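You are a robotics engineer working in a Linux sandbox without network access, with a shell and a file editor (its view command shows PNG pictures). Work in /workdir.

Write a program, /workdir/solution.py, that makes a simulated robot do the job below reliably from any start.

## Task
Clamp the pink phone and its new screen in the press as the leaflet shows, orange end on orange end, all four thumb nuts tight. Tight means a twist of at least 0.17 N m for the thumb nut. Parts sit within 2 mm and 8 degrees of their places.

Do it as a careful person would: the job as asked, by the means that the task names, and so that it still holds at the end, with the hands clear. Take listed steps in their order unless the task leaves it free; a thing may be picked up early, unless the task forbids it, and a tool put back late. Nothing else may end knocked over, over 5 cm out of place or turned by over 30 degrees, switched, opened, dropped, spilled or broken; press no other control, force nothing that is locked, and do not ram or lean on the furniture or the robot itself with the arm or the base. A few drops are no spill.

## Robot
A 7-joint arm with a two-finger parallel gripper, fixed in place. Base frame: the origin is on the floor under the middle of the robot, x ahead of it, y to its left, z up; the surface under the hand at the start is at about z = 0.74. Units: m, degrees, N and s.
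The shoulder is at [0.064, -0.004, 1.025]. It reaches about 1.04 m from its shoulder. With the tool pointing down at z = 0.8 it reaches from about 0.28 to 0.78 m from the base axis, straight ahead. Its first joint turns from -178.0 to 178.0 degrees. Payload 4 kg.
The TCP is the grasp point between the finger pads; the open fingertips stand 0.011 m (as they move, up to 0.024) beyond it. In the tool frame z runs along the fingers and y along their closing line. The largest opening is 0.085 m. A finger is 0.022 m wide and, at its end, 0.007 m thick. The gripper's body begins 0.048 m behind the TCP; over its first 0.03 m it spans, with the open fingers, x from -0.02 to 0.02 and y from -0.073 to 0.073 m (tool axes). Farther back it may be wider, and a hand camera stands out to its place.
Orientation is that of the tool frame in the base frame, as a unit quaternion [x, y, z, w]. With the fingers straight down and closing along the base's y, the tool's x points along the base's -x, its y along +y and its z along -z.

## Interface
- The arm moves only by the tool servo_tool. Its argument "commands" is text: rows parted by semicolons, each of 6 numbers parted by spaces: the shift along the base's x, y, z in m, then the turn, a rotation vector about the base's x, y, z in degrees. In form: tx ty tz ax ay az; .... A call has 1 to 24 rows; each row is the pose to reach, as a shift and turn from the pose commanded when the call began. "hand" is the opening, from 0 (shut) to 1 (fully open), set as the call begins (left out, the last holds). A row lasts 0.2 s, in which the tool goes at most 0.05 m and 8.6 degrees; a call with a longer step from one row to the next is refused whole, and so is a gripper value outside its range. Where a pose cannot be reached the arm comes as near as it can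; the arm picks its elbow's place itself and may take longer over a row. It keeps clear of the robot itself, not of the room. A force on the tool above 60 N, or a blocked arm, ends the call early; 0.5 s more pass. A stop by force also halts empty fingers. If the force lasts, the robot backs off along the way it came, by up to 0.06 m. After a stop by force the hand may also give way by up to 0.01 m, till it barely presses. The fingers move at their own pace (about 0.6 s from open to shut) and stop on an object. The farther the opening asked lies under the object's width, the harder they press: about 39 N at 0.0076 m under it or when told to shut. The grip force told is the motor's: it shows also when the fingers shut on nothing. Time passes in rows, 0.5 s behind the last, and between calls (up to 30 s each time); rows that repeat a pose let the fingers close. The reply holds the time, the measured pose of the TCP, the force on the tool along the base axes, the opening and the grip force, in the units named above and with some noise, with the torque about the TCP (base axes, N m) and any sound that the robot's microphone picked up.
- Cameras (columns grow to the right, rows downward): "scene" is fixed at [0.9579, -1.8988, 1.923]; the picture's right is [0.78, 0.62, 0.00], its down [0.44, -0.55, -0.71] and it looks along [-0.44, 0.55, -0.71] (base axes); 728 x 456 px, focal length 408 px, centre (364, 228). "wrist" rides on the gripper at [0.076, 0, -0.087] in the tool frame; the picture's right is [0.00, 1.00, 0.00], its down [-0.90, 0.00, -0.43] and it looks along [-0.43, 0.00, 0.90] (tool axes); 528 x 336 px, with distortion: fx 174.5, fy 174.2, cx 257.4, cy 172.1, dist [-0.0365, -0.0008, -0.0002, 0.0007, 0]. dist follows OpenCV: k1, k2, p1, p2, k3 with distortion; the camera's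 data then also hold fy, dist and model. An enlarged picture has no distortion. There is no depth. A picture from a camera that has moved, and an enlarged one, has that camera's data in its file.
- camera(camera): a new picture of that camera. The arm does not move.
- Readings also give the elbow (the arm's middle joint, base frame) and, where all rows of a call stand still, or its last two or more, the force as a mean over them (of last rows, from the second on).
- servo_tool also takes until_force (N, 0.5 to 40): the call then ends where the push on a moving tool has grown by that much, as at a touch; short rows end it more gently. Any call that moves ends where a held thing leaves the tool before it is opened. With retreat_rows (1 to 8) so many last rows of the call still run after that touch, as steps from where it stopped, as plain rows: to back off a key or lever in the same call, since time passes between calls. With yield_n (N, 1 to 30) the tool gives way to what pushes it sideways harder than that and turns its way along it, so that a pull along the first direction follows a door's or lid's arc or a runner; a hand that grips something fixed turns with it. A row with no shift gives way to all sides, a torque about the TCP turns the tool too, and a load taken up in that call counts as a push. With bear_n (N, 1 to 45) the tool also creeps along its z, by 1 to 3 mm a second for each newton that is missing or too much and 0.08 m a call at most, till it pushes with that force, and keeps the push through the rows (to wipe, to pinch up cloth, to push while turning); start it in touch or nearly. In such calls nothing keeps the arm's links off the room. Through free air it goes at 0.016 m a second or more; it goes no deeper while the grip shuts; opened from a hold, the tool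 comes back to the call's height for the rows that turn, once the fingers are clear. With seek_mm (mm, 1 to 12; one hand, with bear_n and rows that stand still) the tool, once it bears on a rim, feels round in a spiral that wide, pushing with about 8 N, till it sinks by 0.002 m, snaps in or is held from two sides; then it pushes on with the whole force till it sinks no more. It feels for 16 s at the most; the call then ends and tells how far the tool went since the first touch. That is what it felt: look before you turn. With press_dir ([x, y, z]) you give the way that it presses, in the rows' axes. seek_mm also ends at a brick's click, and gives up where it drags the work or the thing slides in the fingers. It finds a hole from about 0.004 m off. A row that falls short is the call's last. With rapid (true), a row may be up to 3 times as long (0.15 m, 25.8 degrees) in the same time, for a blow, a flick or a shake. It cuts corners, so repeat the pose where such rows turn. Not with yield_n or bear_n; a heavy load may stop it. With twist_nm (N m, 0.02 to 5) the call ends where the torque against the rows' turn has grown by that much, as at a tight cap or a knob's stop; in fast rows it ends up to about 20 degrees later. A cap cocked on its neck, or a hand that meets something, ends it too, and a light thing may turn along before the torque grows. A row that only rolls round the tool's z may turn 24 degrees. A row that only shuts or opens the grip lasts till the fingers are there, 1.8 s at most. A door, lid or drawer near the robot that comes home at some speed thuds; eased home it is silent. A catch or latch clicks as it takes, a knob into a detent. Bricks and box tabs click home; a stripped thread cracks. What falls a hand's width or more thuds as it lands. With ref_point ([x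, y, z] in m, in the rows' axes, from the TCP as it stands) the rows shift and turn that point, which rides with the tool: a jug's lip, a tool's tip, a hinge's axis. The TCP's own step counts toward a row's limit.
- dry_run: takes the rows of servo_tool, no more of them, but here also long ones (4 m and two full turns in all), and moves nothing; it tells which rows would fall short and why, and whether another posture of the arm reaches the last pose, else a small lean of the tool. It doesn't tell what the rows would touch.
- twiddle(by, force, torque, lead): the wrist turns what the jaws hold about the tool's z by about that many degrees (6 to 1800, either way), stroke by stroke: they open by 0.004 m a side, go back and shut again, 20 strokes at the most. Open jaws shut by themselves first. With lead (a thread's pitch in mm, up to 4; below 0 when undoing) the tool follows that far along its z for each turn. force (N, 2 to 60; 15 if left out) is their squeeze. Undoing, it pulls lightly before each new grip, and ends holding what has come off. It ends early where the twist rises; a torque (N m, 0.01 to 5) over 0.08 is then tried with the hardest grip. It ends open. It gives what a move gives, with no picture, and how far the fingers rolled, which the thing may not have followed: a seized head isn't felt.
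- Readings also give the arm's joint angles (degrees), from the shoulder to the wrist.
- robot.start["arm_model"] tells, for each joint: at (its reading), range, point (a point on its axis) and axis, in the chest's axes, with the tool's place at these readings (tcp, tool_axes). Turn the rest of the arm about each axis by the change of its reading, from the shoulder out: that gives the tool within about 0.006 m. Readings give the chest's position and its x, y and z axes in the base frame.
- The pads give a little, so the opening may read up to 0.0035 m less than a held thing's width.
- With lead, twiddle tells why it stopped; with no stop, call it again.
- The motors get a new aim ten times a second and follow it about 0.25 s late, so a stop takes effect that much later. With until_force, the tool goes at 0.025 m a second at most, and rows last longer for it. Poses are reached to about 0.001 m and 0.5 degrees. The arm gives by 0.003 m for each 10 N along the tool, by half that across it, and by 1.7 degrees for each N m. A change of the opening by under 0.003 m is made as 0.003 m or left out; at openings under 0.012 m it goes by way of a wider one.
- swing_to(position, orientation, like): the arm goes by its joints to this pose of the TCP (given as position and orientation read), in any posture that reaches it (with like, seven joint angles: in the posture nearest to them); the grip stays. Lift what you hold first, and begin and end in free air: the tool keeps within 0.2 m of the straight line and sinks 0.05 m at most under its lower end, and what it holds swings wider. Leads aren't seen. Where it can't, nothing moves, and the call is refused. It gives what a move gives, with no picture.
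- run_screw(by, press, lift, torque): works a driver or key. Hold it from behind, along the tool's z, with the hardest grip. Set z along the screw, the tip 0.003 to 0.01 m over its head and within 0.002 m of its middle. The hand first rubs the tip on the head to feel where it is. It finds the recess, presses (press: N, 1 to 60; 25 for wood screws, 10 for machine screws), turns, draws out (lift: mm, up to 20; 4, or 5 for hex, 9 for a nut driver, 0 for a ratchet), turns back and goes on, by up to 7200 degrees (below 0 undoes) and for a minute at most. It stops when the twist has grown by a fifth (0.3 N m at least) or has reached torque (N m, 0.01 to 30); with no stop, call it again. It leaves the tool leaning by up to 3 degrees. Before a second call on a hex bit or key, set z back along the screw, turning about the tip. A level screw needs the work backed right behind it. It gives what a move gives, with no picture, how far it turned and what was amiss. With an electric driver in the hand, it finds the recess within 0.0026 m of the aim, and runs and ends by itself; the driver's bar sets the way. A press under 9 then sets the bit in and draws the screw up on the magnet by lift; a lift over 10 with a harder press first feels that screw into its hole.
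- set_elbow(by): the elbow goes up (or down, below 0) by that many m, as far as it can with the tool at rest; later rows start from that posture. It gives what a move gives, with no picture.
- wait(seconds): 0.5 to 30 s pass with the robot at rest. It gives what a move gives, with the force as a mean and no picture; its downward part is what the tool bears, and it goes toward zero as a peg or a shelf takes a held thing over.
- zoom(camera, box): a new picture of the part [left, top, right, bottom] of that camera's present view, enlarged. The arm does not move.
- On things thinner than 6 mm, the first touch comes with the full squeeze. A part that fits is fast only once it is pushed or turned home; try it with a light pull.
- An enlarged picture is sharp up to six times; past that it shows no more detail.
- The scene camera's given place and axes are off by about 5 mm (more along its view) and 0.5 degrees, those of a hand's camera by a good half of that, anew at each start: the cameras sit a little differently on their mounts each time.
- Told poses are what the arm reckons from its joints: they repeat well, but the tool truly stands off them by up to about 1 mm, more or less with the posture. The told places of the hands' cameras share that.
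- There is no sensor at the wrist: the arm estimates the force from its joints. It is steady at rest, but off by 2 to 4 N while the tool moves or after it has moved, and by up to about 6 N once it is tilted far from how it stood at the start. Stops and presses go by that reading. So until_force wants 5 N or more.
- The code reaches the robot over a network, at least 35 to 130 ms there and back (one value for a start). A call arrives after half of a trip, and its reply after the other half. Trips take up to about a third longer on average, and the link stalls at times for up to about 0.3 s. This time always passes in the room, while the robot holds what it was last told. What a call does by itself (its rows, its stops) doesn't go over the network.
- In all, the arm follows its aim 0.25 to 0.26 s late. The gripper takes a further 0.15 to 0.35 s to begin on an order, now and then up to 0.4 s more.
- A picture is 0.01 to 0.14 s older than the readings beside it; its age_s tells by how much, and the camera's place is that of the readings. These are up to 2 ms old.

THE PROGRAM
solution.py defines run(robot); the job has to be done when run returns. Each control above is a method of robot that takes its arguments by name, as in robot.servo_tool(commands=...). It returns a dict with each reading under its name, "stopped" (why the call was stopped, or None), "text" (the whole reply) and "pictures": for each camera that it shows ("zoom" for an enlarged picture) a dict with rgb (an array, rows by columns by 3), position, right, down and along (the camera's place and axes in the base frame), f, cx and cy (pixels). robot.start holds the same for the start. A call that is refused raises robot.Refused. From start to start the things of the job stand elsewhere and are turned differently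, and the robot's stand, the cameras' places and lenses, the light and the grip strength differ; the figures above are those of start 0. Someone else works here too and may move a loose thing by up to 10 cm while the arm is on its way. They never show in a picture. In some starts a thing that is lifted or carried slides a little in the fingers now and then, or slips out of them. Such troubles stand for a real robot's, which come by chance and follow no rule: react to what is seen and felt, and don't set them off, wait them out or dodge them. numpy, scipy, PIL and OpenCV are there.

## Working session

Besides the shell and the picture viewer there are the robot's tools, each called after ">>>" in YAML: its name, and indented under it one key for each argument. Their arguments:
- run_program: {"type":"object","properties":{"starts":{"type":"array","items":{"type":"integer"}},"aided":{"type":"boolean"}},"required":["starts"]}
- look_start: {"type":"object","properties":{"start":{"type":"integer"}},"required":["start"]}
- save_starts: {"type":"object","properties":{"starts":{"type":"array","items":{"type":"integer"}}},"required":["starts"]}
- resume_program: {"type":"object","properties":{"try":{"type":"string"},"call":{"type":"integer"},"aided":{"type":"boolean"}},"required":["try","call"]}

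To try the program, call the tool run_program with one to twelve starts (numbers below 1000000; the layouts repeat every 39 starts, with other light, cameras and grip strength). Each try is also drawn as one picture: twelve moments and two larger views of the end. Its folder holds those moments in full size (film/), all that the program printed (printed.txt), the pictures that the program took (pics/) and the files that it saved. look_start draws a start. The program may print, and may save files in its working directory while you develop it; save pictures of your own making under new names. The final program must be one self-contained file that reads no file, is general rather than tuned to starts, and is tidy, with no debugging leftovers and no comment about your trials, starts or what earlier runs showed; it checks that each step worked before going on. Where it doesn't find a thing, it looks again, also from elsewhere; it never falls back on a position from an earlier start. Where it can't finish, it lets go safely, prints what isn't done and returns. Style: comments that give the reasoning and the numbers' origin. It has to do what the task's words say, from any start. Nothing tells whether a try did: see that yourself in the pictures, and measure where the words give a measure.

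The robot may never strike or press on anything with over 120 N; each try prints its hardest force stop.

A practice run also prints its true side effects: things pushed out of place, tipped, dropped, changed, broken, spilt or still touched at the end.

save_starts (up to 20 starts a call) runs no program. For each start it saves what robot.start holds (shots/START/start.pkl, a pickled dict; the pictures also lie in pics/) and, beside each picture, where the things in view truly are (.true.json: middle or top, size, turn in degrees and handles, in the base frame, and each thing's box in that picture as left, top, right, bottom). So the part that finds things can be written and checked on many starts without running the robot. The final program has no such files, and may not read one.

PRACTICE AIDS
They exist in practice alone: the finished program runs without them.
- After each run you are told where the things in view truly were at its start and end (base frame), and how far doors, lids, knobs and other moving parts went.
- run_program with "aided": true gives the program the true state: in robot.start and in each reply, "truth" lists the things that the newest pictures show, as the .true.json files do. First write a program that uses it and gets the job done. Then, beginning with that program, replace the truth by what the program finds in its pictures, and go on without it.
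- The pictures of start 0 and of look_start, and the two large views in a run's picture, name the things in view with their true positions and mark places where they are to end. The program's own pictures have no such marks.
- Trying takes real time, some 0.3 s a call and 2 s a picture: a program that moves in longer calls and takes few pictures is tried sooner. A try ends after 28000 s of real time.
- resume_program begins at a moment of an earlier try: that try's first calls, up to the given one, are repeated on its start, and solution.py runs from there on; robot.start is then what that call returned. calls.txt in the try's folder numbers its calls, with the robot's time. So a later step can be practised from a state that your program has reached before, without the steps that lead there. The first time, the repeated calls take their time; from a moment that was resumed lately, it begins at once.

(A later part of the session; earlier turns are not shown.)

```bash
cd /workdir && sed -n 260,450p src/g_job.py; cat src/e_arm.py
```

```text
        arm, bench, kind = self.arm, self.bench, self.held
        pose = bench.resting(kind, self.grasp, arm.pose)
        tool = pose @ self.grasp
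        self.travel(shifted(tool, 20 * Z))
        arm.feel(shifted(tool, -8 * Z), force=6)
        self.let_go()
        arm.move(arm.pose @ flat(z=-30))
        bench.loose.append(Part(kind, pose, tumbled=True))

    # ---- setting a part in

    def fit_press(self, views, near, doubt, reaches):
        others = [(shape, near @ inverse(self.bench.press) @ pose) for shape, pose in self.bench.built()[1:]]
        return fit(views, PRESS, near, doubt, reaches, others)

    def look_past(self, view):
        """The view less what the held part hides."""
        return view.without([carry(self.arm.pose @ inverse(self.grasp), self.held.skin)])

    def check_press(self, seat):
        """Finds the press anew from the posture that is to set the part in, as the arm's error depends on it."""
        bench = self.bench
        view = self.look_past(self.look((bench.press @ seat.pose)[:3, 3] * .6 + bench.press[:3, 3] * .4, 80))
        found = self.fit_press([view], bench.press, (1, 1, .2, .01, .01, .3), (2, 1.2, .8, .7))
        if found.support < .4:
            self.refind_press()
            raise Mishap('the press was not where it had been')
        return found.pose

    def refind_press(self):
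        """Searches as far round as someone may have moved it, with the hand higher than its studs."""
        bench, best = self.bench, Fit(None)
        with bench.raised(BASE_HEIGHT + STUD_TIP):
            views = [self.look_past(self.visit(bench.press[:3, 3], 300, -10, 170, bearing(bench.press[:3, 0]) + way))
                     for way in (225, 315)]
        for view in views:
            for guess in search(view, PRESS, [bench.press @ flat(yaw=by) for by in span(44, 2)], grid(span(110, 2), span(110, 2)), 2):
                found = self.fit_press(views, guess, (5, 5, .01, .01, .01, 3), (4, 3, 2, 1.5, 1, 1))
                best = max(best, found, key=lambda found: found.score)
        if best.support > .45:
            bench.press = best.pose

    def deliver(self, seats):
        """Sets the held part on one of the seats and returns which."""
        arm, bench = self.arm, self.bench
        for _ in range(3):
            _, seat, tool = bench.seating(seats, self.grasp, arm.pose)
            if seat is None:
                break
            self.travel(shifted(tool, (seat.guided + 12) * Z))
            self.check_grasp()
            press = self.check_press(seat)
            _, seat, tool = bench.seating([seat], self.grasp, arm.pose)
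            if seat is None:
                break
            tool = press @ inverse(bench.press) @ tool
            if self.set_in(seat, tool):
                return seat
            arm.move(shifted(tool, (seat.guided + 12) * Z))
        kind = self.held
        self.put_down()
        raise Mishap(f'the {kind.name} has to be taken anew')

    def set_in(self, seat, tool):
        """Lowers the part on its seat; tells whether it went in."""
        arm = self.arm
        arm.move(shifted(tool, (seat.guided + 8) * Z))
        beyond = shifted(tool, -1.5 * Z)
        short = arm.feel(beyond) - 1.5
        if seat.kind is NUT:  # it goes 1.5 mm onto the tip; if it seems too high, a light pull tells whether it has caught
            return short < seat.guided + 1 or arm.feel(shifted(arm.pose, 8 * Z), force=7, pace=.6) > 2
        if short > seat.guided - 2.5:  # it stands on the rim
            arm.follow([arm.pose] * 2, bear_n=10, seek_mm=4)
            short = arm.pose[2, 3] - tool[2, 3]
        if 1.5 < short < seat.guided - 1:  # it is in but rubs: push on from where it has been led to
            arm.feel(shifted(arm.pose, -(short + 1.5) * Z), force=12)
            short = arm.pose[2, 3] - tool[2, 3]
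        return short < .45 * seat.guided

    def tighten(self, seat):
        """Turns the nut between the fingers down its stud (1 mm pitch) till the twist has risen.

        A rise that comes too early is tried once more; if it holds, the look afterwards tells
        whether the nut is down or cocked.
        """
        arm, turns, rises = self.arm, 0, 0
        self.held = None
        # The tips end 1 mm above the wheel's lower edge, as each call follows the nut down by 2.5 mm.
        place = (self.bench.press @ seat.pose)[:3, 3] + (fingertip(NUT.size[1]) + .5) * Z
        for twist in (TWIST,) * 4 + (.7 * TWIST,) * 2:  # a weak grip may slip short of the full twist
            stopped = arm.note(arm.robot.twiddle(by=900, lead=1, torque=twist)) or ''
            turns += arm.reply['fingers rolled'] / 360
            slipped = re.search(r'at about ([\d.]+) N m', stopped)
            if 'rose to the torque' in stopped or slipped and float(slipped[1]) > .7 * TWIST:
                rises += 1
                if turns > THREAD or rises > 1:
                    return
            elif turns > 1.5 and arm.opening > NUT.size[1] + 4:
                arm.move(frame(attitude(split(arm.pose)[0]), place))
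        raise Mishap('the thumb nut has not come tight')

    def unscrew(self):
        """Takes off the nut between the fingers."""
        for _ in range(3):
            self.arm.note(self.arm.robot.twiddle(by=-1200, lead=-1, force=40))
            if self.arm.squeeze > 5:
                return

    def sits(self, seat):
        """Looks whether the part lies on its seat; in doubt it looks from above too.

        A part that rests on a rim is 4 mm high or more at one end; pictures tell heights to 2 mm.
        """
        bench, kind, pose = self.bench, seat.kind, self.bench.press @ seat.pose
        views = [self.look(pose[:3, 3], kind.shape.radius + 12)]
        for needed in (.68, .6):
            found = fit(views, kind.shape, pose, (.5, .5, 2, 1, 1, 1), (2, 1.2, .7, .7), bench.built())
            off = carry(found.pose, kind.skin) - carry(pose, kind.skin)
            if found.support > needed and abs(off[:, 2]).max() < 2.6 and norm(off.mean(0)[:2]) < 2:
                return True
            if len(views) == 1:
                views.append(self.visit(pose[:3, 3], 200, 15, kind.shape.radius + 12))
        return False

    def mount(self, seats):
        """Brings a part to one of the seats. After a mishap it goes on from how things then stand."""
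        arm, bench, kind = self.arm, self.bench, seats[0].kind
        if self.held and arm.squeeze < 5:
            print(f'The {kind.name} has slipped out.')
            self.strays.append(((arm.pose @ inverse(self.grasp))[:3, 3], True))
            self.let_go()
        if not self.held:
            part = self.choose(kind)
            above = self.visit(part.place, 200, 0, max(45, kind.shape.radius + 15), opening=kind.size[1] + PLAY)
            self.locate(part, [above])
            for seat in seats:  # it may have fallen into place
                if kind is not NUT and norm(part.place - (bench.press @ seat.pose)[:3, 3]) < 3 and self.sits(seat):
                    return bench.book(part, seat)
            self.take(part, seats, above)
        seat = self.deliver(seats)
        part = Part(kind, bench.press @ seat.pose, tumbled=True)
        bench.loose.append(part)  # till it is seen on its seat
        if kind is NUT:
            self.tighten(seat)
        else:
            self.let_go()
        self.persist(arm.move, shifted(arm.pose, 45 * Z))
        if not self.persist(self.sits, seat):
            raise Mishap(f'the {kind.name} is not on its seat')
        return bench.book(part, seat)

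    # ---- the whole

    def persist(self, action, *arguments, tries=3):
        for _ in range(tries):
            try:
                return action(*arguments)
            except (Mishap, self.arm.robot.Refused) as mishap:
                print(f'Trying again: {mishap}.')
        raise Unfinished

    def get_bearings(self):
        self.find_press()
        self.measure_press()

    def work(self):
        self.persist(self.get_bearings)
        self.persist(self.survey)
        for step in STEPS:
            for _ in step:
                self.persist(self.mount, [seat for seat in step if seat in self.missing()], tries=12)

    def leave(self):
        """Puts down what is held and takes the hand clear."""
        if self.held and self.arm.squeeze > 5:
            self.put_down()
        if self.bench:
            self.arm.move(shifted(self.arm.pose, 60 * Z))


def run(robot):
    job = Job(robot)
    try:
        job.work()
    except Unfinished:
        print('Not done:', ', '.join(seat.kind.name for seat in job.missing()))
    with suppress(Unfinished):
        job.persist(job.leave)


# ---------------------------------------------------------------- the arm
# Lengths are those of the arm's model; the camera's mount is as its data give it.

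SHOULDER = np.array([60., 0., 1025.])
UPPER_ARM, FOREARM, WRIST_TO_TCP, FULL_OPENING = 420.8, 314.3, 309.5, 85.
MOUNT = frame(np.array([[0, 1, 0], [-.9026, 0, -.4305], [-.4305, 0, .9026]]).T, (76, 0, -87))
DOWN = np.diag([-1., 1., -1.])


class Mishap(Exception):
    """A step went wrong, and can be tried afresh."""


class Unfinished(Exception):
    """The job cannot go on."""


def wrist(poses):
    """From the shoulder to the wrist."""
    return poses[..., :3, 3] - WRIST_TO_TCP * poses[..., :3, 2] - SHOULDER


def attitude(heading, lean=np.zeros(3)):
    """The tool pointing down with the camera behind it as seen along `heading`, then leant."""
    return turn(lean) @ turn(heading * Z) @ DOWN


def split(pose):
    """Heading and lean of a tool pose, the heading counted so that it never passes the last joint's stop."""
    lean = unit(np.cross(Z, -pose[:3, 2])) * arc(-pose[2, 2])
    side = bearing(wrist(pose))
    return side + (bearing(turn(-lean) @ -pose[:3, 0]) - side) % 360, lean


def line(start, goal, step=45.):
    """Poses on the straight way to the goal, within the 50 mm and 8.6 degrees that a row may take."""
    (heading, lean), (last_heading, last_lean) = split(start), split(goal)
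    shift = goal[:3, 3] - start[:3, 3]
    count = 1 + int(max(norm(shift) / step, (abs(last_heading - heading) + norm(last_lean - lean)) / 8))
    return [frame(attitude(heading + t * (last_heading - heading), lean + t * (last_lean - lean)), start[:3, 3] + t * shift)
            for t in np.arange(1, count + 1) / count]


def forearm(poses):
    """The forearm's direction with the elbow straight above the line from shoulder to wrist."""
    stretch, out = norm(wrist(poses))[..., None], unit(wrist(poses))
    cosine = np.clip((FOREARM ** 2 + stretch ** 2 - UPPER_ARM ** 2) / (2 * FOREARM * stretch), -1, 1)
    return out * cosine - unit(Z - out * out[..., 2:]) * np.sqrt(1 - cosine ** 2)


def strain(poses):
    """A cost for the arm's posture: near 0 where it is easy, 10 at the limits and infinite beyond.

    The elbow's range allows a stretch of 243 to 735 mm, the wrist bends by 117 degrees and rolls by
    175; the limits here leave room for an elbow that is not quite upright.
    """
    stretch, left = norm(wrist(poses)), unit(np.cross(Z, wrist(poses)))
    along, fingers = forearm(poses), poses[..., :3, 2]
    hinge = np.cross(along, fingers)
    hinge = unit(hinge * np.sign((hinge * left).sum(-1))[..., None] + .1 * left)
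    roll, bend = arc(-(hinge * poses[..., :3, 1]).sum(-1)), arc((along * fingers).sum(-1))
    excess = np.max([(stretch - 700) / 26, (300 - stretch) / 35, (roll - 120) / 38, (bend - 98) / 12], axis=0)
    return np.where(excess < 1, 10 * np.maximum(excess, 0) ** 2 + roll / 90, np.inf)


class Arm:
    """The robot's controls in mm and poses. Rows count from the measured pose, so errors do not add up."""

    def __init__(self, robot):
        self.robot, self.lens = robot, Lens()
        self.note(robot.start)

    def note(self, reply):
        """Takes in a reply and returns why the call was stopped, if it was."""
        self.reply = reply
        self.pose = frame(Rotation.from_quat(reply['orientation']).as_matrix(), np.multiply(reply['position'], 1000))
        self.opening, self.squeeze = 1000 * reply['grip_width'], reply['gripper_force']
        return reply['stopped']

    def follow(self, poses, **options):
        rows = [np.r_[(pose[:3, 3] - self.pose[:3, 3]) / 1000, rotvec(pose[:3, :3] @ self.pose[:3, :3].T)] for pose in poses]
        commands = ';'.join(' '.join(f'{value:.5f}' for value in row) for row in rows)
        return self.note(self.robot.servo_tool(commands=commands, **options))

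    def pressed(self):
        """Whether something pushes on the hand: in free air the reading stays under 8 N."""
        return norm(self.reply['contact_force']) > 12

    def move(self, *goals, **options):
        """Goes through free air, 20 rows to a call so that no call turns by 180 degrees."""
        goals, misses = list(goals), 0
        while goals:
            rows = []
            while goals and len(rows) < 20:
                rows += line(rows[-1] if rows else self.pose, goals[0])
                if len(rows) <= 20:
                    goals.pop(0)
            rows = rows[:20]
            stopped = self.follow(rows + rows[-1:] * (not goals), **options)
            if stopped:
                raise Mishap(stopped)
            # An arm that began under load ends off by as much as it gave; a second go makes that good.
            if norm(rows[-1][:3, 3] - self.pose[:3, 3]) > (25 if goals else 2):
                goals, misses = goals or rows[-1:], misses + 1
                if self.pressed():
                    self.follow(line(self.pose, shifted(self.pose, 20 * unit(np.array(self.reply['contact_force'])))))
                    raise Mishap('something is in the way')
                if misses > 2:
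                    raise Mishap('the arm fell short')

    def feel(self, goal, force=7, slow=np.inf, pace=1.2, **options):
        """Goes straight to the goal or to a touch; returns how far short it ended, along the way.

        The last `slow` mm go at `pace` mm a row. A stop acts 0.25 s late and the arm gives
        3 mm for 10 N, so 1.2 mm a row adds some 5 N to the touch.
        """
        way = goal[:3, 3] - self.pose[:3, 3]
        near = shifted(goal, -unit(way) * min(slow, norm(way)))
        rows = line(self.pose, near, 20)
        rows += line(near, goal, max(pace, min(slow, norm(way)) / (23 - len(rows))))
        self.follow(rows, until_force=force, **options)
        return (goal[:3, 3] - self.pose[:3, 3]) @ unit(way)

    def grip(self, opening):
        self.follow([self.pose], hand=np.clip(opening / FULL_OPENING, 0, 1))

    def swing(self, goal):
        """Goes by the joints into the posture with the elbow up and the forearm unrolled."""
        side = bearing(wrist(goal))
        like = [side, 20, 0, 80, 0, 80, split(goal)[0] - side - 180]
        self.note(self.robot.swing_to(position=(goal[:3, 3] / 1000).tolist(), like=[float(angle) for angle in like],
                                      orientation=Rotation.from_matrix(goal[:3, :3]).as_quat().tolist()))

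    def raise_elbow(self):
        """The elbow wanders sideways on long ways, which eats up the wrist's range."""
        highest = (SHOULDER + wrist(self.pose) - FOREARM * forearm(self.pose))[2]
        sag = highest - 1000 * self.reply['elbow'][2]
        if sag > 15:
            self.note(self.robot.set_elbow(by=float(sag / 1000)))

    def look(self, point, half):
        """An enlarged picture that shows `half` mm and more round the point (6 times at most: no more detail)."""
        local = carry(inverse(self.pose @ MOUNT), point)
        reach = np.clip(half / local[2] * 174.5, 28, 168) * np.array([528 / 336, 1])
        middle = np.clip(local[:2] / local[2] * 174.5 + (257.4, 172.1), reach, (528, 336) - reach)
        reply = self.robot.zoom(camera='wrist', box=[round(edge) for edge in np.r_[middle - reach, middle + reach]])
        return View(reply['pictures']['zoom'], self.pose, self.opening, self.lens)
```

```bash
cd /workdir && cat src/d_finding.py; cat src/z_debug.py tools/chaos.py
```

```text
# ---------------------------------------------------------------- finding things

def painted(view, kind, pose):
    """The share of the part's marks that have their colour (of the worst colour)."""
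    eye = carry(inverse(pose), view.camera[:3, 3])
    shares = []
    for colour, points in kind.paint:
        if not kind.long:  # small parts may lie any way up, so their whole near side is read
            points = kind.skin[kind.shape.distance(kind.skin + 2 * unit(eye - kind.skin)) > .8] * .8
        points = carry(pose, points)
        points = points[view.shows(points)]
        shares.append(view.read(view.colour(colour), points).mean() if len(points) else .5)
    return min(shares)


def attitudes(kind, tumbled=False):
    """The ways a part may lie: flat, leaning on something or, after a fall, on any side."""
    if kind.long:
        return [turn(yaw * Z) for yaw in range(0, 180, 4)]
    leans = [np.eye(3)] + [turn(lean * turn(way * Z) @ X) for lean, ways in ((15, 6), (32, 12))
                           for way in np.arange(ways) * 360 / ways]
    if kind.spin == 0:
        return leans + [turn(lean * turn(way * Z) @ X) for lean in range(50, 181, 16) if tumbled for way in range(0, 360, 15)]
    sides = [turn(lean * axis) for axis in (X, Y) for lean in (-115, -90, -65, 65, 90, 115)] \
        + [turn(180 * X), turn(90 * unit(Y - X))]
    return [turn(yaw * Z) @ lean for lean in (leans + sides if tumbled else leans) for yaw in range(0, 360, 10)]


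def settle(views, kind, poses, doubt, others=(), axes=np.eye(3), reaches=(2.5, 1.5, 1, .7, .5)):
    """Fits the part from each first guess and returns the best fit whose colours are right."""
    best = Fit(poses[0] if len(poses) else None)
    for pose in poses:
        found = fit(views, kind.shape, pose, doubt, reaches, others, axes)
        if found.score > best.score:
            # A long part's outline does not tell its ends apart; its orange tab does.
            ends = [found.pose, found.pose @ flat(yaw=180)][:1 + kind.long]
            shares = [np.mean([painted(view, kind, end) for view in views]) for end in ends]
            if max(shares) > .4:
                best = Fit(ends[int(np.argmax(shares))], found.support, found.score)
    return best


def tilted(pose, rolls, pitches, yaws):
    return [pose @ frame(turn(angles)) for angles in grid(rolls, pitches, yaws)]


def close_fit(views, kind, near, tumbled=False, others=()):
    """The pose of a part whose middle is within some 8 mm of that of the pose `near`."""
    if kind.long:
        poses = tilted(near, span(12 * tumbled, 6), span(8 * tumbled, 4), span(8, 2))
        doubt = (5, 5, 5) + ((8, 8, 3) if tumbled else (1, 1, 3))
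    else:
        poses, doubt = [frame(way, near[:3, 3]) for way in attitudes(kind, tumbled)], (5, 5, 4, 12, 12, 12)
    shifts, guesses = grid(span(8, 1.3), span(8, 1.3), span(6 * tumbled, 6)), [near] * tumbled
    for view in views:
        guesses += search(view, kind.shape, poses, shifts, 1.3, 8 // len(views) + 2)
    return settle(views, kind, guesses, doubt, others)


def plan_view(view, image, level, step):
    """An image of this view as seen from straight above on the plane z = level, and its cells' places."""
    eye = view.camera[:3, 3]
    height, width = view.free.shape
    rays = np.c_[(grid((0, width), (0, height))[:, :2] - view.centre) / view.focal, np.ones(4)] @ view.camera[:3, :3].T
    corners = eye + rays * ((level - eye[2]) / np.minimum(rays[:, 2:], -.5))
    xs, ys = (np.arange(low, high, step) for low, high in zip(corners.min(0)[:2], corners.max(0)[:2]))
    places = grid(xs, ys, [level]).reshape(len(xs), len(ys), 3)
    return view.read(image, places), places


def disc_mean(image, inner, outer):
    reach = np.arange(-int(outer), int(outer) + 1)
    radius = np.hypot(reach[:, None], reach)
    kernel = ((radius >= inner) & (radius <= outer)).astype(np.float32)
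    return cv2.filter2D(image.astype(np.float32), -1, kernel / kernel.sum())


def spot_small(view, kind, table):
    """Patches of the part's colour and size that stand out from what is round them, with how well they do."""
    step, radius, eye = 1.5, kind.size[0] / 2, view.camera[:3, 3]
    level = table + 2 + kind.size[2] * .7
    mask, places = plan_view(view, view.colour(kind.paint[0][0]), level, step)
    seen = view.shows(places)
    if kind is not BUFFER:
        # Black and white are told against the surroundings: the arm's own shadow lies over the bench.
        value = view.read((view.rgb / view.lens.white).mean(2), places)
        value[~seen] = np.median(value[seen])
        around = cv2.medianBlur(np.clip(value, 0, 255).astype(np.uint8), 41) + 1.
        mask = mask * (value > 1.13 * around if kind is BLOCK else value < .68 * around)
    mask = mask * seen
    merit = disc_mean(mask, 0, .9 * radius / step) - disc_mean(mask, (radius + 5) / step, (radius + 12) / step)
    merit *= disc_mean(seen, 0, (radius + 2) / step) > .95
    patches = []
    while merit.max() > .35 and len(patches) < 8:
        place = places[np.unravel_index(merit.argmax(), merit.shape)]
        patches.append((merit.max(), place + (place - eye) * .2 * kind.size[2] / (eye[2] - level)))
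        merit[norm(places - place) < 1.6 * radius] = 0
    return patches


def spot_long(view, kind, level):
    """Outlines of the part's size at about this height, tried wherever its main colour fills enough of the ground."""
    colour = kind.paint[-1 if kind is PHONE else 0][0]
    mask, places = plan_view(view, view.colour(colour) & view.free, level, 3)
    if kind is PHONE:  # its middle is mixed, but lies 50 mm from its orange tab
        likely = disc_mean(mask, 13, 20) > .01
    else:
        likely = disc_mean(mask, 0, .4 * kind.size[1] / 3) > .5
    if not likely.any():
        return []
    shifts = places[likely]
    middle = shifts.mean(0)
    return search(view, kind.shape, [frame(way, middle) for way in attitudes(kind)], shifts - middle, 2.5, 6)


def spot(view, kind, table):
    """What looks like a part of this kind in a wide view, as (likeness from 0 to 1, pose)."""
    seen, eye = [], view.camera[:3, 3]
    if kind.long:
        for pose in spot_long(view, kind, table + RISER_HEIGHT + kind.size[2] / 2 - 3):
            found = settle([view], kind, [pose], (5, 5, 4, 2, 2, 4), reaches=(4, 3, 2, 1.5))
            whole = view.shows(carry(found.pose, kind.skin)).mean()
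            seen.append((found.support * whole * painted(view, kind, found.pose) ** .5, found.pose))
        return seen
    for merit, place in spot_small(view, kind, table):
        poses = [frame(way, place) for way in attitudes(kind)[:36]]
        guesses = search(view, kind.shape, poses, grid(span(4.5, 1.5), span(4.5, 1.5)), 1.5, 2)
        found = settle([view], kind, guesses, (3, 3, 2, 10, 10, 12), reaches=(3, 2, 1.5))
        # The fit is surer of the place, the patch of the height: slide along the line of sight.
        middle = eye + (found.pose[:3, 3] - eye) * (place[2] - eye[2]) / (found.pose[2, 3] - eye[2])
        seen.append((found.support * min(1, merit / .7) ** .5, frame(found.pose[:3, :3], middle)))
    return seen


def spot_fallen(view, kind, table, solids):
    """The same for a part that may lie any way up, on the bench or on these solids."""
    seen, eye = [], view.camera[:3, 3]

    def clearance(points):
        return np.min([shape.distance(carry(inverse(pose), points)) for shape, pose in solids], axis=0)

    if kind.long:
        shifts = grid(span(15, 2.5), span(15, 2.5), span(8, 8))
        leads = [(1, search(view, kind.shape, tilted(pose, span(45, 15), span(32, 8), span(6, 3)), shifts, 2, 3))
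                 for rise in range(5, 66, 15) for pose in spot_long(view, kind, table + rise)[:3]]
    else:
        leads = []
        for merit, place in spot_small(view, kind, table):
            sight = np.arange(0, 73, 8)[:, None] * (eye - place) / (eye - place)[2]
            sight = sight[(sight[:, 2] < 9) | (abs(clearance(place + sight) - 7) < 8)]
            shifts = (sight[:, None] + grid(span(6, 1.5), span(6, 1.5))).reshape(-1, 3)
            poses = [frame(way, place) for way in attitudes(kind, tumbled=True)]
            leads.append((merit, search(view, kind.shape, poses, shifts, 1.5, 6)))
    for merit, guesses in leads:
        found = settle([view], kind, guesses, (4, 4, 4, 10, 10, 10), solids, reaches=(3, 2, 1.5))
        skin = carry(found.pose, kind.skin)
        # It neither floats nor lies inside anything, but for the error of a height judged by its size.
        gap, height = clearance(skin).min(), skin[:, 2].min() - table
        if found.support and min(gap, height) > -9 and min(gap, height - RISER_HEIGHT) < 12:
            share = min(view.shows(skin).mean() * 1.2, merit / .6, painted(view, kind, found.pose) / .7, 1)
            seen.append((found.support * share ** .5, found.pose))
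    return seen


def spot_mats(view, table):
    """Places on the green boards with nothing within 28 mm."""
    plain, places = plan_view(view, view.colour('green') & view.free & (view.busy() < 4), table + BOARD_HEIGHT, 4)
    return places[::2, ::2][disc_mean(plain, 0, 7)[::2, ::2] > .97]


def spot_press(view, table):
    """The empty press, by its teal pad: a whole rectangle of the right size. None if there is none."""
    mask, places = plan_view(view, view.colour('teal') & view.free, table + BASE_HEIGHT + PAD_HEIGHT, 2)
    for contour in cv2.findContours(mask, cv2.RETR_EXTERNAL, cv2.CHAIN_APPROX_NONE)[0]:
        points = places[contour[:, 0, 1], contour[:, 0, 0], :2].astype(np.float32)
        middle, (length, width), yaw = cv2.minAreaRect(points)
        if length < width:
            length, width, yaw = width, length, yaw + 90
        pose = flat(*middle, table + BASE_HEIGHT, yaw)
        if (abs(length - 100) < 16 and abs(width - 48) < 12 and cv2.contourArea(points) > .7 * length * width
                and view.shows(carry(pose, grid((-62, 62), (-36, 36)))).all()):
            return pose if pose[:2, 1] @ pose[:2, 3] > 0 else pose @ flat(yaw=180)
    return None


def spot_leaflets(views, press):
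    """The leaflets behind the work, as (half width, pose of the middle of the foot).

    They stand loose, so the hand has to miss them. A foot is a long straight line with bright
    paper behind it and darker bench before it; lines printed on the paper lie further back.
    """
    ws, us, lines = span(800, 2), np.arange(110, 240, 2), []
    for yaw in span(8, .5):
        line = press @ flat(z=-BASE_HEIGHT, yaw=yaw)
        places = carry(line, grid(ws, us)).reshape(len(ws), len(us), 3)
        votes, looks = np.zeros((2, len(ws), len(us)), np.float32)
        for view in views:
            layers = np.dstack([view.rgb[..., 0], view.colour('white'), view.colour('green'), view.free])
            paper, bench, nearer = (view.read(layers, places + by * line[:3, 1]) for by in (3.5, -3.5, -11))
            shown = paper[..., 3] * nearer[..., 3]
            brighter = paper[..., 0] > 1.13 * np.maximum(bench[..., 0], nearer[..., 0])
            votes += shown * brighter * paper[..., 1] * (1 - nearer[..., 2])
            looks += shown
        lines.append((line, (votes > .4 * looks).astype(np.float32)))
    leaflets = []
    while True:
        fill = np.array([cv2.blur(foot, (3, 61), borderType=cv2.BORDER_CONSTANT) for _, foot in lines])
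        longer = np.array([cv2.blur(foot, (3, 201), borderType=cv2.BORDER_CONSTANT) for _, foot in lines])
        if fill.max() < .6:
            return leaflets
        k, i, j = np.unravel_index(((fill >= .6) * (fill + longer + 2 - us / 150)).argmax(), fill.shape)
        line, foot = lines[k]
        # A small part in front of the foot may break the line for up to 40 mm.
        run = cv2.morphologyEx(cv2.morphologyEx(foot[:, j:j + 1], cv2.MORPH_OPEN, np.ones((9, 1))),
                               cv2.MORPH_CLOSE, np.ones((21, 1)))[:, 0] > 0
        run[max(0, i - 10):i + 11] = True
        pieces = np.cumsum(~run)
        low, high = ws[run & (pieces == pieces[i])][[0, -1]]
        leaflets.append(((high - low) / 2 + 1, line @ flat((low + high) / 2, us[j])))
        for _, foot in lines:
            foot[(ws > low - 80) & (ws < high + 80)] = 0


def leaflet_body(half, foot):
    """A tilted box that holds the whole wedge, as (shape, pose)."""
    slope, length = np.degrees(np.arctan2(LEAFLET_HEIGHT, LEAFLET_DEPTH)), np.hypot(LEAFLET_HEIGHT, LEAFLET_DEPTH)
    return Shape([(0, 0, 0, half, length / 2, 85, 0)]), foot @ frame(turn(slope * X)) @ flat(0, length / 2, -85)


def leaflet_corners(half, foot):
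    return carry(foot, np.vstack([grid((-half, half), [LEAFLET_DEPTH * t], (0, LEAFLET_HEIGHT * t))
                                  for t in np.linspace(0, 1, 12)]))


# ================================================================ DEV ONLY
import pickle, time, traceback
np.set_printoptions(precision=2, suppress=True, linewidth=200)
class Spy:
    def __init__(s, robot):
        s.r = robot; s.start = robot.start; s.Refused = robot.Refused; s.log = [('start', {}, robot.start)]; s.truth = []; s.n = 0
    def __getattr__(s, name):
        def call(**kw):
            s.n += 1
            try: o = getattr(s.r, name)(**kw)
            except s.Refused as e:
                s.log.append((name, kw, str(e))); D('REFUSED', name, str(e)[:200]); raise
            s.log.append((name, kw, o))
            if name == 'zoom': s.truth = o.get('truth') or []
            if o.get('stopped') and 'as much as was asked' not in o['stopped']: D('  stopped', name, o['stopped'][:150])
            for l in o.get('text', '').split('\n'):
                if 'sound' in l or 'heard' in l: D('  SOUND', l[:100])
            return o
        return call
LINES = []
SPY = None
def D(*a):
    t = '[%d] ' % SPY.n + ' '.join(('%.2f' % x if isinstance(x, (float, np.floating)) else str(x)) for x in a); LINES.append(t)
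    if type(SPY.r).__name__ == 'Fake': _print(t)
_print = print
def print(*a):
    D('!!', *a)
NAMES = {'corner block': BLOCK, 'thumb nut': NUT, 'spring buffer': BUFFER, 'clamp bar': BAR, 'open pink phone': PHONE, 'new glass screen': SCREEN, 'pressure plate': PLATE}
def versus(kind, pose, axes=np.eye(3)):
    ts = [t for t in SPY.truth if NAMES.get(t['name']) is kind]
    if not ts: return ''
    t = min(ts, key=lambda t: norm(np.array(t['centre']) * 1000 - pose[:3, 3]))
    return 'err %s tilt %.0f/%s' % (((pose[:3, 3] - np.array(t['centre']) * 1000) @ axes).round(1), arc(pose[2, 2]), t['tilt'])
def wrap(cls, name, after):
    f = getattr(cls, name)
    def g(*a, **k):
        r = f(*a, **k); after(r, *a, **k); return r
    setattr(cls, name, g)
FITS = []
_fit = fit
def fit(*a, **k):
    r = _fit(*a, **k); FITS.append(r); return r
_settle = settle
SETTLED = []
def settle(*a, **k):
    n = len(FITS); r = _settle(*a, **k); del FITS[n:]; SETTLED.append(r); return r
wrap(Job, 'measure_press', lambda r, j: D('press', j.bench.press[:3, 3], bearing(j.bench.press[:3, 0]), 'support', FITS[-1].support, 'lens', j.arm.lens.error[:3, 3], j.arm.lens.white))
wrap(Job, 'take_stock', lambda r, j, *a: D('stock', [(p.kind.name[-5:], int(100 * p.likeness), *carry(inverse(j.bench.press), p.place)[:2].round().astype(int).tolist()) for p in j.bench.loose if p.kind in a[1]].__repr__().replace(' ', '').replace(chr(39), ''), 'mats', len(j.bench.mats),
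     'leaf', [carry(inverse(j.bench.press) @ f, [[-h, 0, 0], [h, 0, 0]])[:, :2].round().astype(int).ravel().tolist() for h, f in j.bench.leaflets]))
wrap(Job, 'locate', lambda r, j, p, v: D(' locate', p.kind.name, len(v), SETTLED[-1].support, 'raw z', SETTLED[-1].pose[2, 3] - p.pose[2, 3], 'tilt', arc(SETTLED[-1].pose[2, 2]), versus(p.kind, p.pose)))
wrap(Job, 'take', lambda r, j, p, s, v: D(' took', p.kind.name, 'lean %.0f' % arc(-j.arm.pose[2, 2]), 'pitch %.0f' % arc(-j.grasp[2, 2]), inverse(j.grasp)[:3, 3], j.arm.opening, j.arm.squeeze, np.round(j.arm.reply['joint angles']).astype(int)))
_cg = Job.check_grasp
def cg(j):
    g = j.grasp; n = len(FITS)
    try: _cg(j)
    finally:
        e = j.arm.pose @ inverse(g); A = j.arm.pose[:3, :3]
        f = lambda r: '%s %s %.2f %.0f' % ((r.pose[:3, 3] - e[:3, 3]) @ A, (rotvec(r.pose[:3, :3] @ e[:3, :3].T) @ A).round(1), r.support, r.score) if r.pose is not None else None
        D(' hand kept', f(FITS[n]), '| slid', f(max(FITS[n+1:], key=lambda r: r.score)), versus(j.held, j.arm.pose @ inverse(j.grasp), A))
Job.check_grasp = cg
_cp = Job.check_press
def cp(j, s):
    n = len(FITS)
    try: return _cp(j, s)
    finally:
        r = FITS[n] if len(FITS) > n else FITS[-1]; D(' press', (inverse(j.bench.press) @ r.pose)[:3, 3], bearing(r.pose[:3, 0]) - bearing(j.bench.press[:3, 0]), r.support)
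Job.check_press = cp
wrap(Job, 'set_in', lambda r, j, s, t: D(' set_in', r, (j.arm.pose[:3, 3] - t[:3, 3]), rotvec(j.arm.pose[:3, :3] @ t[:3, :3].T), 'F', j.arm.reply['contact_force']))
wrap(Job, 'sits', lambda r, j, s: D(' SITS', s.kind.name, r, FITS[-1].support, FITS[-1].pose[:3, 3] - (j.bench.press @ s.pose)[:3, 3], versus(s.kind, j.bench.press @ s.pose)))
wrap(Arm, 'note', lambda r, a, o: D('  twiddle', o['fingers rolled'], o['strokes'], a.pose[:3, 3], o['contact_force']) if 'strokes' in o else None)
_run = run
def run(robot):
    global SPY
    SPY = Spy(robot); t0 = time.process_time()
    try: _run(SPY)
    except Exception: print(traceback.format_exc()[-900:])
    finally:
        if type(robot).__name__ != 'Fake':
            open('dev.txt', 'w').write('\n'.join(LINES) + '\n'); pickle.dump(SPY.log, open('log.pkl', 'wb'))
        _print('cpu %.0f' % (time.process_time() - t0), 'mishaps', sum('!!' in l for l in LINES), [l[:60] for l in LINES if 'Not done' in l or 'Traceback' in l])
# chaos: drop parts on/near the press now and then
import zlib
_deliver=Job.deliver; DROPS={}
def deliver(j,seats):
    k=j.held; n=len(j.bench.seated)
    if 'rng' not in DROPS:
        DROPS['rng']=rng=np.random.default_rng(zlib.crc32(repr(SPY.start['position']).encode())+SEED)
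        DROPS['at']={int(rng.integers(0,4)),int(rng.integers(4,7)),int(rng.integers(7,9)),int(rng.integers(9,13)),int(rng.integers(13,17))}
    if n in DROPS['at']:
        DROPS['at'].remove(n); rng=DROPS['rng']
        _,seat,tool=j.bench.seating(seats,j.grasp,j.arm.pose)
        if seat is not None:
            pts=np.vstack([hand_points(round(k.size[1]+9)),carry(inverse(j.grasp),k.skin)])
            T=shifted(tool,rng.uniform(10,60)*turn(rng.uniform(0,360)*Z)@X); T=frame(turn(rng.uniform(-20,20)*Z)@T[:3,:3],T[:3,3])
            T=shifted(T,seat.guided*Z)
            while j.bench.gap(carry(T,pts))<8: T=shifted(T,3*Z)
            j.travel(T); j.arm.grip(k.size[1]+9); SPY.wait(seconds=1); raise Mishap('CHAOS drop '+k.name)
    return _deliver(j,seats)
Job.deliver=deliver
SEED=0
```

```bash
cd /workdir && cat src/c_vision.py; cat tools/replay.py tools/mis.sh tools/build.py tools/ed.py
```

```text
# ---------------------------------------------------------------- seeing

class Lens:
    """What is learnt about the wrist camera: the error of its told pose, and its colour cast."""

    def __init__(self):
        self.error, self.white = np.eye(4), np.ones(3, np.float32)


class View:
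    """One enlarged, undistorted picture with the tool's pose at that moment."""

    def __init__(self, picture, tool, opening, lens):
        axes = Rotation.from_matrix(np.c_[picture['right'], picture['down'], picture['along']]).as_matrix()
        self.told, self.tool, self.lens = frame(axes, np.multiply(picture['position'], 1000)), tool, lens
        self.focal, self.centre = picture['f'], np.array([picture['cx'], picture['cy']]) - .5
        raw = np.asarray(picture['rgb'], np.float32)
        self.rgb, light = (cv2.GaussianBlur(image, (0, 0), np.clip(self.focal / 600, .9, 1.4)) for image in (raw, raw ** 2))
        # Edges are found in the picture's square root, so that those in the dark count too; most of
        # it is plain, so the median is the grain, which serves as the unit. They are placed in its
        # square, which goes with the light that the lens blurs: elsewhere bright things look swollen.
        tensor = gradients(np.sqrt(self.rgb + 10))
        self.tensor = tensor / max(float(np.median(tensor[..., 0] + tensor[..., 2])), .02)
        self.light = gradients(light)
        self.free = np.zeros(self.rgb.shape[:2], np.uint8)
        self.free[3:-3, 3:-3] = 1
        self.known = {}
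        for box in finger_shape(opening).boxes:
            self.hide(carry(tool, box[:3] + grid(*[(-1, 1)] * 3) * (box[3:6] + .5)))

    def hide(self, corners):
        """Leaves out of account what the convex body with these corners covers."""
        corners = corners[carry(inverse(self.camera), corners)[:, 2] > 5]
        if len(corners):
            cv2.fillConvexPoly(self.free, cv2.convexHull(self.project(corners).astype(np.int32)), 0)
        self.known = {}

    def without(self, bodies):
        """A copy of this view with these convex bodies hidden too."""
        view = copy(self)
        view.free = self.free.copy()
        for corners in bodies:
            view.hide(corners)
        return view

    @property
    def camera(self):
        return self.told @ self.lens.error

    def project(self, points):
        local = carry(inverse(self.camera), points)
        return local[..., :2] / np.maximum(local[..., 2:], 5) * self.focal + self.centre

    def scale(self, points):
        """Pixels per mm at these points."""
        return self.focal / np.maximum(carry(inverse(self.camera), points)[..., 2], 5)

    def read(self, image, points):
        """Values of an image of this view where the points appear; 0 outside it."""
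        pixels = self.project(points).astype(np.float32)
        pixels = pixels.reshape(-1, *pixels.shape[-2:])
        values = cv2.remap(image, pixels, None, cv2.INTER_NEAREST)
        return values.reshape(np.shape(points)[:-1] + image.shape[2:])

    def shows(self, points):
        return self.read(self.free, points) > 0

    def colour(self, name):
        """Mask of one of the kit's colours, by ratios of the channels, which light does not change."""
        if name in self.known:
            return self.known[name]
        r, g, b = cv2.split(self.rgb / self.lens.white + 4)
        value, low = np.maximum(np.maximum(r, g), b), np.minimum(np.minimum(r, g), b)
        usual = np.median(value[self.free > 0])
        green = (g > 1.07 * r) & (g > 1.05 * b)
        masks = {
            'teal': lambda: (r < .55 * np.minimum(g, b)) & (b > 30),
            'yellow': lambda: (b < .55 * g) & (r > .98 * g) & (r < 1.5 * g),
            'orange': lambda: (r > 1.45 * g) & (g > 1.25 * b),
            'red': lambda: (r > 1.9 * g) & (r > 1.9 * b),
            'pink': lambda: (r > 1.2 * g) & (b > 1.05 * g),
            'green': lambda: green,
            'black': lambda: (value < .68 * usual) & (value - low < .25 * value + 5),
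            'white': lambda: (low > .75 * value) & ~green & (value > .75 * usual),
            'bare': lambda: (low > .75 * value) & ~green & (value > .55 * usual) & (self.busy() < 4),
        }
        return self.known.setdefault(name, masks[name]().astype(np.uint8))

    def busy(self):
        """Edge strength in any direction."""
        return np.sqrt(self.tensor[..., 0] + self.tensor[..., 2])

    def clutter(self, known):
        """Mask of the plain edges in the picture, less those within the outline of the `known` points."""
        mask = (self.busy() > 5).astype(np.uint8) & self.free
        return cv2.fillConvexPoly(mask, cv2.convexHull(self.project(known).astype(np.int32)), 0)

    def edge_maps(self, tolerance):
        """For 8 directions, how plainly an edge of that direction runs within `tolerance` pixels (0..1)."""
        tolerance = round(2 * tolerance) / 2
        if tolerance in self.known:
            return self.known[tolerance]
        size = 2 * int(tolerance * .5) + 1
        maps = []
        for angle in np.arange(8) * np.pi / 8:
            strength = clarity(across(self.tensor, np.cos(angle), np.sin(angle))).astype(np.float32)
            strength = cv2.GaussianBlur(cv2.dilate(strength, np.ones((size, size))), (0, 0), tolerance * .5)
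            maps.append(np.where(self.free, strength, np.float32(.35)))
        return self.known.setdefault(tolerance, np.array(maps))

    def edges(self, shape, pose, others=()):
        """The shape's edges in this view, less those behind other things."""
        eye = self.camera[:3, 3]
        points, directions, weights = shape.seen_from(carry(inverse(pose), eye))
        world = carry(pose, points)
        keep = self.shows(world)
        rays = world + np.arange(0, 100, 3)[:, None, None] * unit(eye - world)
        for other, where in others:
            keep &= other.distance(carry(inverse(where), rays)).min(0) > .8
        return points[keep], directions[keep], weights[keep]

    def normals(self, points, directions):
        tangents = unit(self.project(points + .1 * directions) - self.project(points))
        return np.c_[tangents[:, 1], -tangents[:, 0]]

    def nearest_edges(self, points, normals, reach):
        """How far along each normal the picture's edge lies (pixels), and how plain it is (0..1)."""
        steps = span(reach + 2, .5)
        pixels = (self.project(points)[:, None] + steps[:, None] * normals[:, None]).astype(np.float32)
        strength, light = (across(cv2.remap(tensor, pixels, None, cv2.INTER_CUBIC), normals[:, :1], normals[:, 1:])
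                           for tensor in (self.tensor, self.light))
        rows, inner = np.arange(len(points)), steps[1:-1]
        merit = peaks(strength) * np.sqrt(strength[:, 1:-1]) * np.exp(-(inner / reach) ** 2) * (abs(inner) <= reach + .5)
        found = merit.argmax(1)
        apart = np.where(peaks(light), abs(inner - inner[found, None]), np.inf)
        placed = np.where(apart.min(1) <= 1.5, apart.argmin(1), found)
        before, here, after = (light[rows, placed + k] for k in range(3))
        fraction = np.clip((before - after) / np.minimum(before - 2 * here + after, -1e-6), -1, 1) / 2
        return inner[placed] + .5 * fraction, clarity(strength[rows, found + 1]) * (merit[rows, found] > 0)


def gradients(image):
    """The tensor (xx, xy, yy) of a colour picture's gradient."""
    gx, gy = (cv2.Sobel(image, cv2.CV_32F, k, 1 - k) for k in (1, 0))
    return np.dstack([(gx * gx).sum(2), (gx * gy).sum(2), (gy * gy).sum(2)])


def peaks(rows):
    return (rows[:, 1:-1] >= rows[:, :-2]) & (rows[:, 1:-1] > rows[:, 2:])


def across(tensor, nx, ny):
    """Gradient across an edge of normal (nx, ny), less that along it."""
    across2 = tensor[..., 0] * nx * nx + 2 * tensor[..., 1] * nx * ny + tensor[..., 2] * ny * ny
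    return np.sqrt(np.maximum(3 * across2 - 2 * (tensor[..., 0] + tensor[..., 2]), 0))


def clarity(strength):
    """0 for grain (under 1.5 times its median), rising towards 1 for a plain edge."""
    excess = np.maximum(strength - 1.5, 0)
    return excess / (excess + 2)


def search(view, shape, poses, shifts, tolerance, keep=5, others=()):
    """Tries every pose at every shift against the picture's edges; returns the best few poses.

    An edge that is found adds to the score and one that is missing takes from it, so a pose that
    explains more of the picture beats one that shows little. `tolerance` is in mm.
    """
    camera = view.camera
    maps = view.edge_maps(max(1.5, tolerance * view.scale(poses[0][:3, 3])))
    height, width = maps.shape[1:]
    moves = (shifts @ camera[:3, :3]).astype(np.float32)
    results = []
    for pose in poses:
        if others:
            points, directions, weights = view.edges(shape, pose, others)
        else:
            points, directions, weights = shape.seen_from(carry(inverse(pose), camera[:3, 3]))
        if len(points) < 8:
            continue
        # 70 points spread evenly by weight stand for them all.
        pick = np.searchsorted(np.cumsum(weights), (np.arange(70) + .5) / 70 * weights.sum())
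        points = carry(pose, points[pick])
        layer = np.round(bearing(view.normals(points, directions[pick] @ pose[:3, :3].T)) / 22.5).astype(int) % 8
        local = carry(inverse(camera), points).astype(np.float32)
        zoom = np.float32(view.focal) / np.maximum(local[:, 2] + moves[:, 2:], 5)
        u, v = (np.clip((local[:, k] + moves[:, k:k + 1]) * zoom + np.float32(view.centre[k] + .5), 0, limit - 1)
                .astype(np.int32) for k, limit in enumerate((width, height)))
        score = (maps[layer, v, u].mean(1) - .35) * weights.sum()
        for _ in range(min(keep, 1 + len(shifts) // 600)):
            best = score.argmax()
            results.append((score[best], shifted(pose, shifts[best])))
            score[norm(shifts - shifts[best]) < 8 * tolerance] = -np.inf
    chosen = []
    probe = shape.radius * np.eye(3)
    for _, pose in sorted(results, key=lambda result: -result[0]):
        if all(norm(carry(pose, probe) - carry(other, probe)).max() > 2.5 * tolerance for other in chosen):
            chosen.append(pose)
            if len(chosen) == keep:
                break
    return chosen


class Fit:
    """A fitted pose; support is the share of the expected edges found there, score their net length."""

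    def __init__(self, pose, support=0., score=-np.inf):
        self.pose, self.support, self.score = pose, support, score


def fit(views, shape, pose, doubt, reaches=(2, 1.2, .7, .5), others=(), axes=np.eye(3), calibrate=False):
    """Moves the shape till its edges lie on those of the pictures (robust Gauss-Newton).

    doubt: how far the first pose may be off along and about `axes` (3 mm, 3 degrees).
    reaches: how far from each edge the picture is searched in each round (mm).
    calibrate: the error of the camera's told pose is solved for too.
    """
    lens = views[0].lens
    # The told pose of a hand camera is good to about 3 mm (more along its view) and 0.3 degrees.
    stiffness = 1 / np.r_[doubt, [3, 3, 5, .4, .4, .4]] ** 2
    unknowns = 12 if calibrate else 6
    moved, shown = np.zeros(12), None
    for reach in reaches:
        if shown is None or not others:
            shown = [view.edges(shape, pose, others) for view in views]
        rows = []
        for view, (points, directions, weights) in zip(views, shown):
            if len(points) < 4:
                continue
            camera, points = view.camera, carry(pose, points)
            normals = view.normals(points, directions @ pose[:3, :3].T)
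            scale = view.scale(points)
            pixels = max(2., reach * np.median(scale))
            offset, plain = view.nearest_edges(points, normals, pixels)
            local = carry(inverse(camera), points)
            pull = np.c_[normals, -(normals * local[:, :2]).sum(1) / local[:, 2]] * scale[:, None]
            world = pull @ camera[:3, :3].T
            rows.append(np.c_[world @ axes, np.radians(np.cross(points - pose[:3, 3], world)) @ axes,
                              -pull, -np.radians(np.cross(local, pull)),
                              offset, plain, weights, np.full(len(points), pixels)])
        if not rows:
            return Fit(pose)
        rows = np.vstack(rows)
        slopes, (offset, plain, weights, pixels) = rows[:, :unknowns], rows[:, 12:].T
        step, trust = np.zeros(12), plain * weights / weights.mean()
        for softness in (1, .5, .3, .3):
            # Neighbouring samples share their errors, so each counts as good to a pixel only.
            weight = trust / (1 + ((offset - slopes @ step[:unknowns]) / (softness * pixels)) ** 2) ** 2
            step[:unknowns] = np.linalg.solve(slopes.T @ (slopes * weight[:, None]) + np.diag(stiffness[:unknowns]),
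                                              slopes.T @ (weight * offset) - (stiffness * moved)[:unknowns])
        moved += step
        pose = frame(turn(axes @ step[3:6]) @ pose[:3, :3], pose[:3, 3] + axes @ step[:3])
        if calibrate:
            lens.error = lens.error @ frame(turn(step[9:]), step[6:9])
    found = np.minimum(1, 1.5 * plain) * np.exp(-((offset - slopes @ step[:unknowns]) / (.6 * pixels)) ** 2)
    return Fit(pose, found @ weights / weights.sum(), (found - .45) @ weights / len(views) - 2 * stiffness[:3] @ moved[:3] ** 2)
"""exec-able: rep(run) replays a try's log through the current solution; returns its globals. stop=N raises Stop at call N."""
import pickle,sys,glob
class Stop(BaseException): pass
class Fake:
    class Refused(Exception): pass
    def __init__(s,run,stop,echo):
        s.L=pickle.load(open(glob.glob(f'/workdir/runs/{run}*/log.pkl')[0] if '_' not in run else f'/workdir/runs/{run}/log.pkl','rb')); s.start=s.L[0][2]; s.i=0; s.stop=stop; s.echo=True
    def __getattr__(s,name):
        def call(**kw):
            s.i+=1
            if s.i>=min(s.stop,len(s.L)) : raise Stop
            n,k,o=s.L[s.i]
            if n!=name: print('DIVERGED at',s.i,n,name); raise Stop
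            if isinstance(o,str): raise s.Refused(o)
            return o
        return call
def rep(run,stop=10**9,echo=False,own=True,patch=None):
    g={}; exec(compile(open(f'/workdir/runs/{run}/solution.py' if own else '/workdir/solution.py').read(),'solution.py','exec'),g)
    if not echo: g['_print']=lambda *a:None
    init=g['Job'].__init__
    def i2(j,r): init(j,r); g['JOB']=j
    g['Job'].__init__=i2
    if patch: patch(g)
    f=Fake(run,stop,echo); g['FAKE']=f
    try: g['run'](f)
    except Stop: pass
    return g
#!/bin/bash
# one line per start: the mishaps of run $1
for d in runs/$1_start*; do echo "== ${d#*start}: $(grep -E '!!|SOUND' $d/dev.txt | grep -v 'has slipped' | sed -e 's/!! Trying again: //' -e 's/stopped in row [0-9]*: //' -e 's/; the commanded.*//' -e 's/the //g' -e 's/ is not where it was/ gone/' -e 's/corner //;s/thumb //;s/pressure //;s/clamp //' -e 's/ could not be gripped.*/ dragged/' -e 's/ has to be taken anew/ restaged/' -e 's/CHAOS drop/DROP/' -e 's/fingers missed/missed/' -e 's/\.$//' | cut -c1-${2:-44} | tr '\n' ' ')"; done
"""build.py [final] [extra.py ...]: joins src into solution.py"""
import glob,sys
fs=['/workdir/src/0_head.py']+sorted(glob.glob('/workdir/src/[a-y]_*.py'))
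if 'final' not in sys.argv: fs+=['/workdir/src/z_debug.py']+[a for a in sys.argv[1:]]
s=''.join(open(f).read() for f in fs); compile(s,'solution.py','exec'); open('/workdir/solution.py','w').write(s); print(s.count('\n'),'lines')
def sub(f,a,b):
    f='/workdir/'+f; s=open(f).read(); assert s.count(a)==1,(f,s.count(a),a); open(f,'w').write(s.replace(a,b))
def between(f,a,b,new):
    f='/workdir/'+f; s=open(f).read(); assert s.count(a)==1,(f,s.count(a),a); i=s.index(a); j=s.index(b,i+1) if b else len(s); open(f,'w').write(s[:i]+new+s[j:])
```

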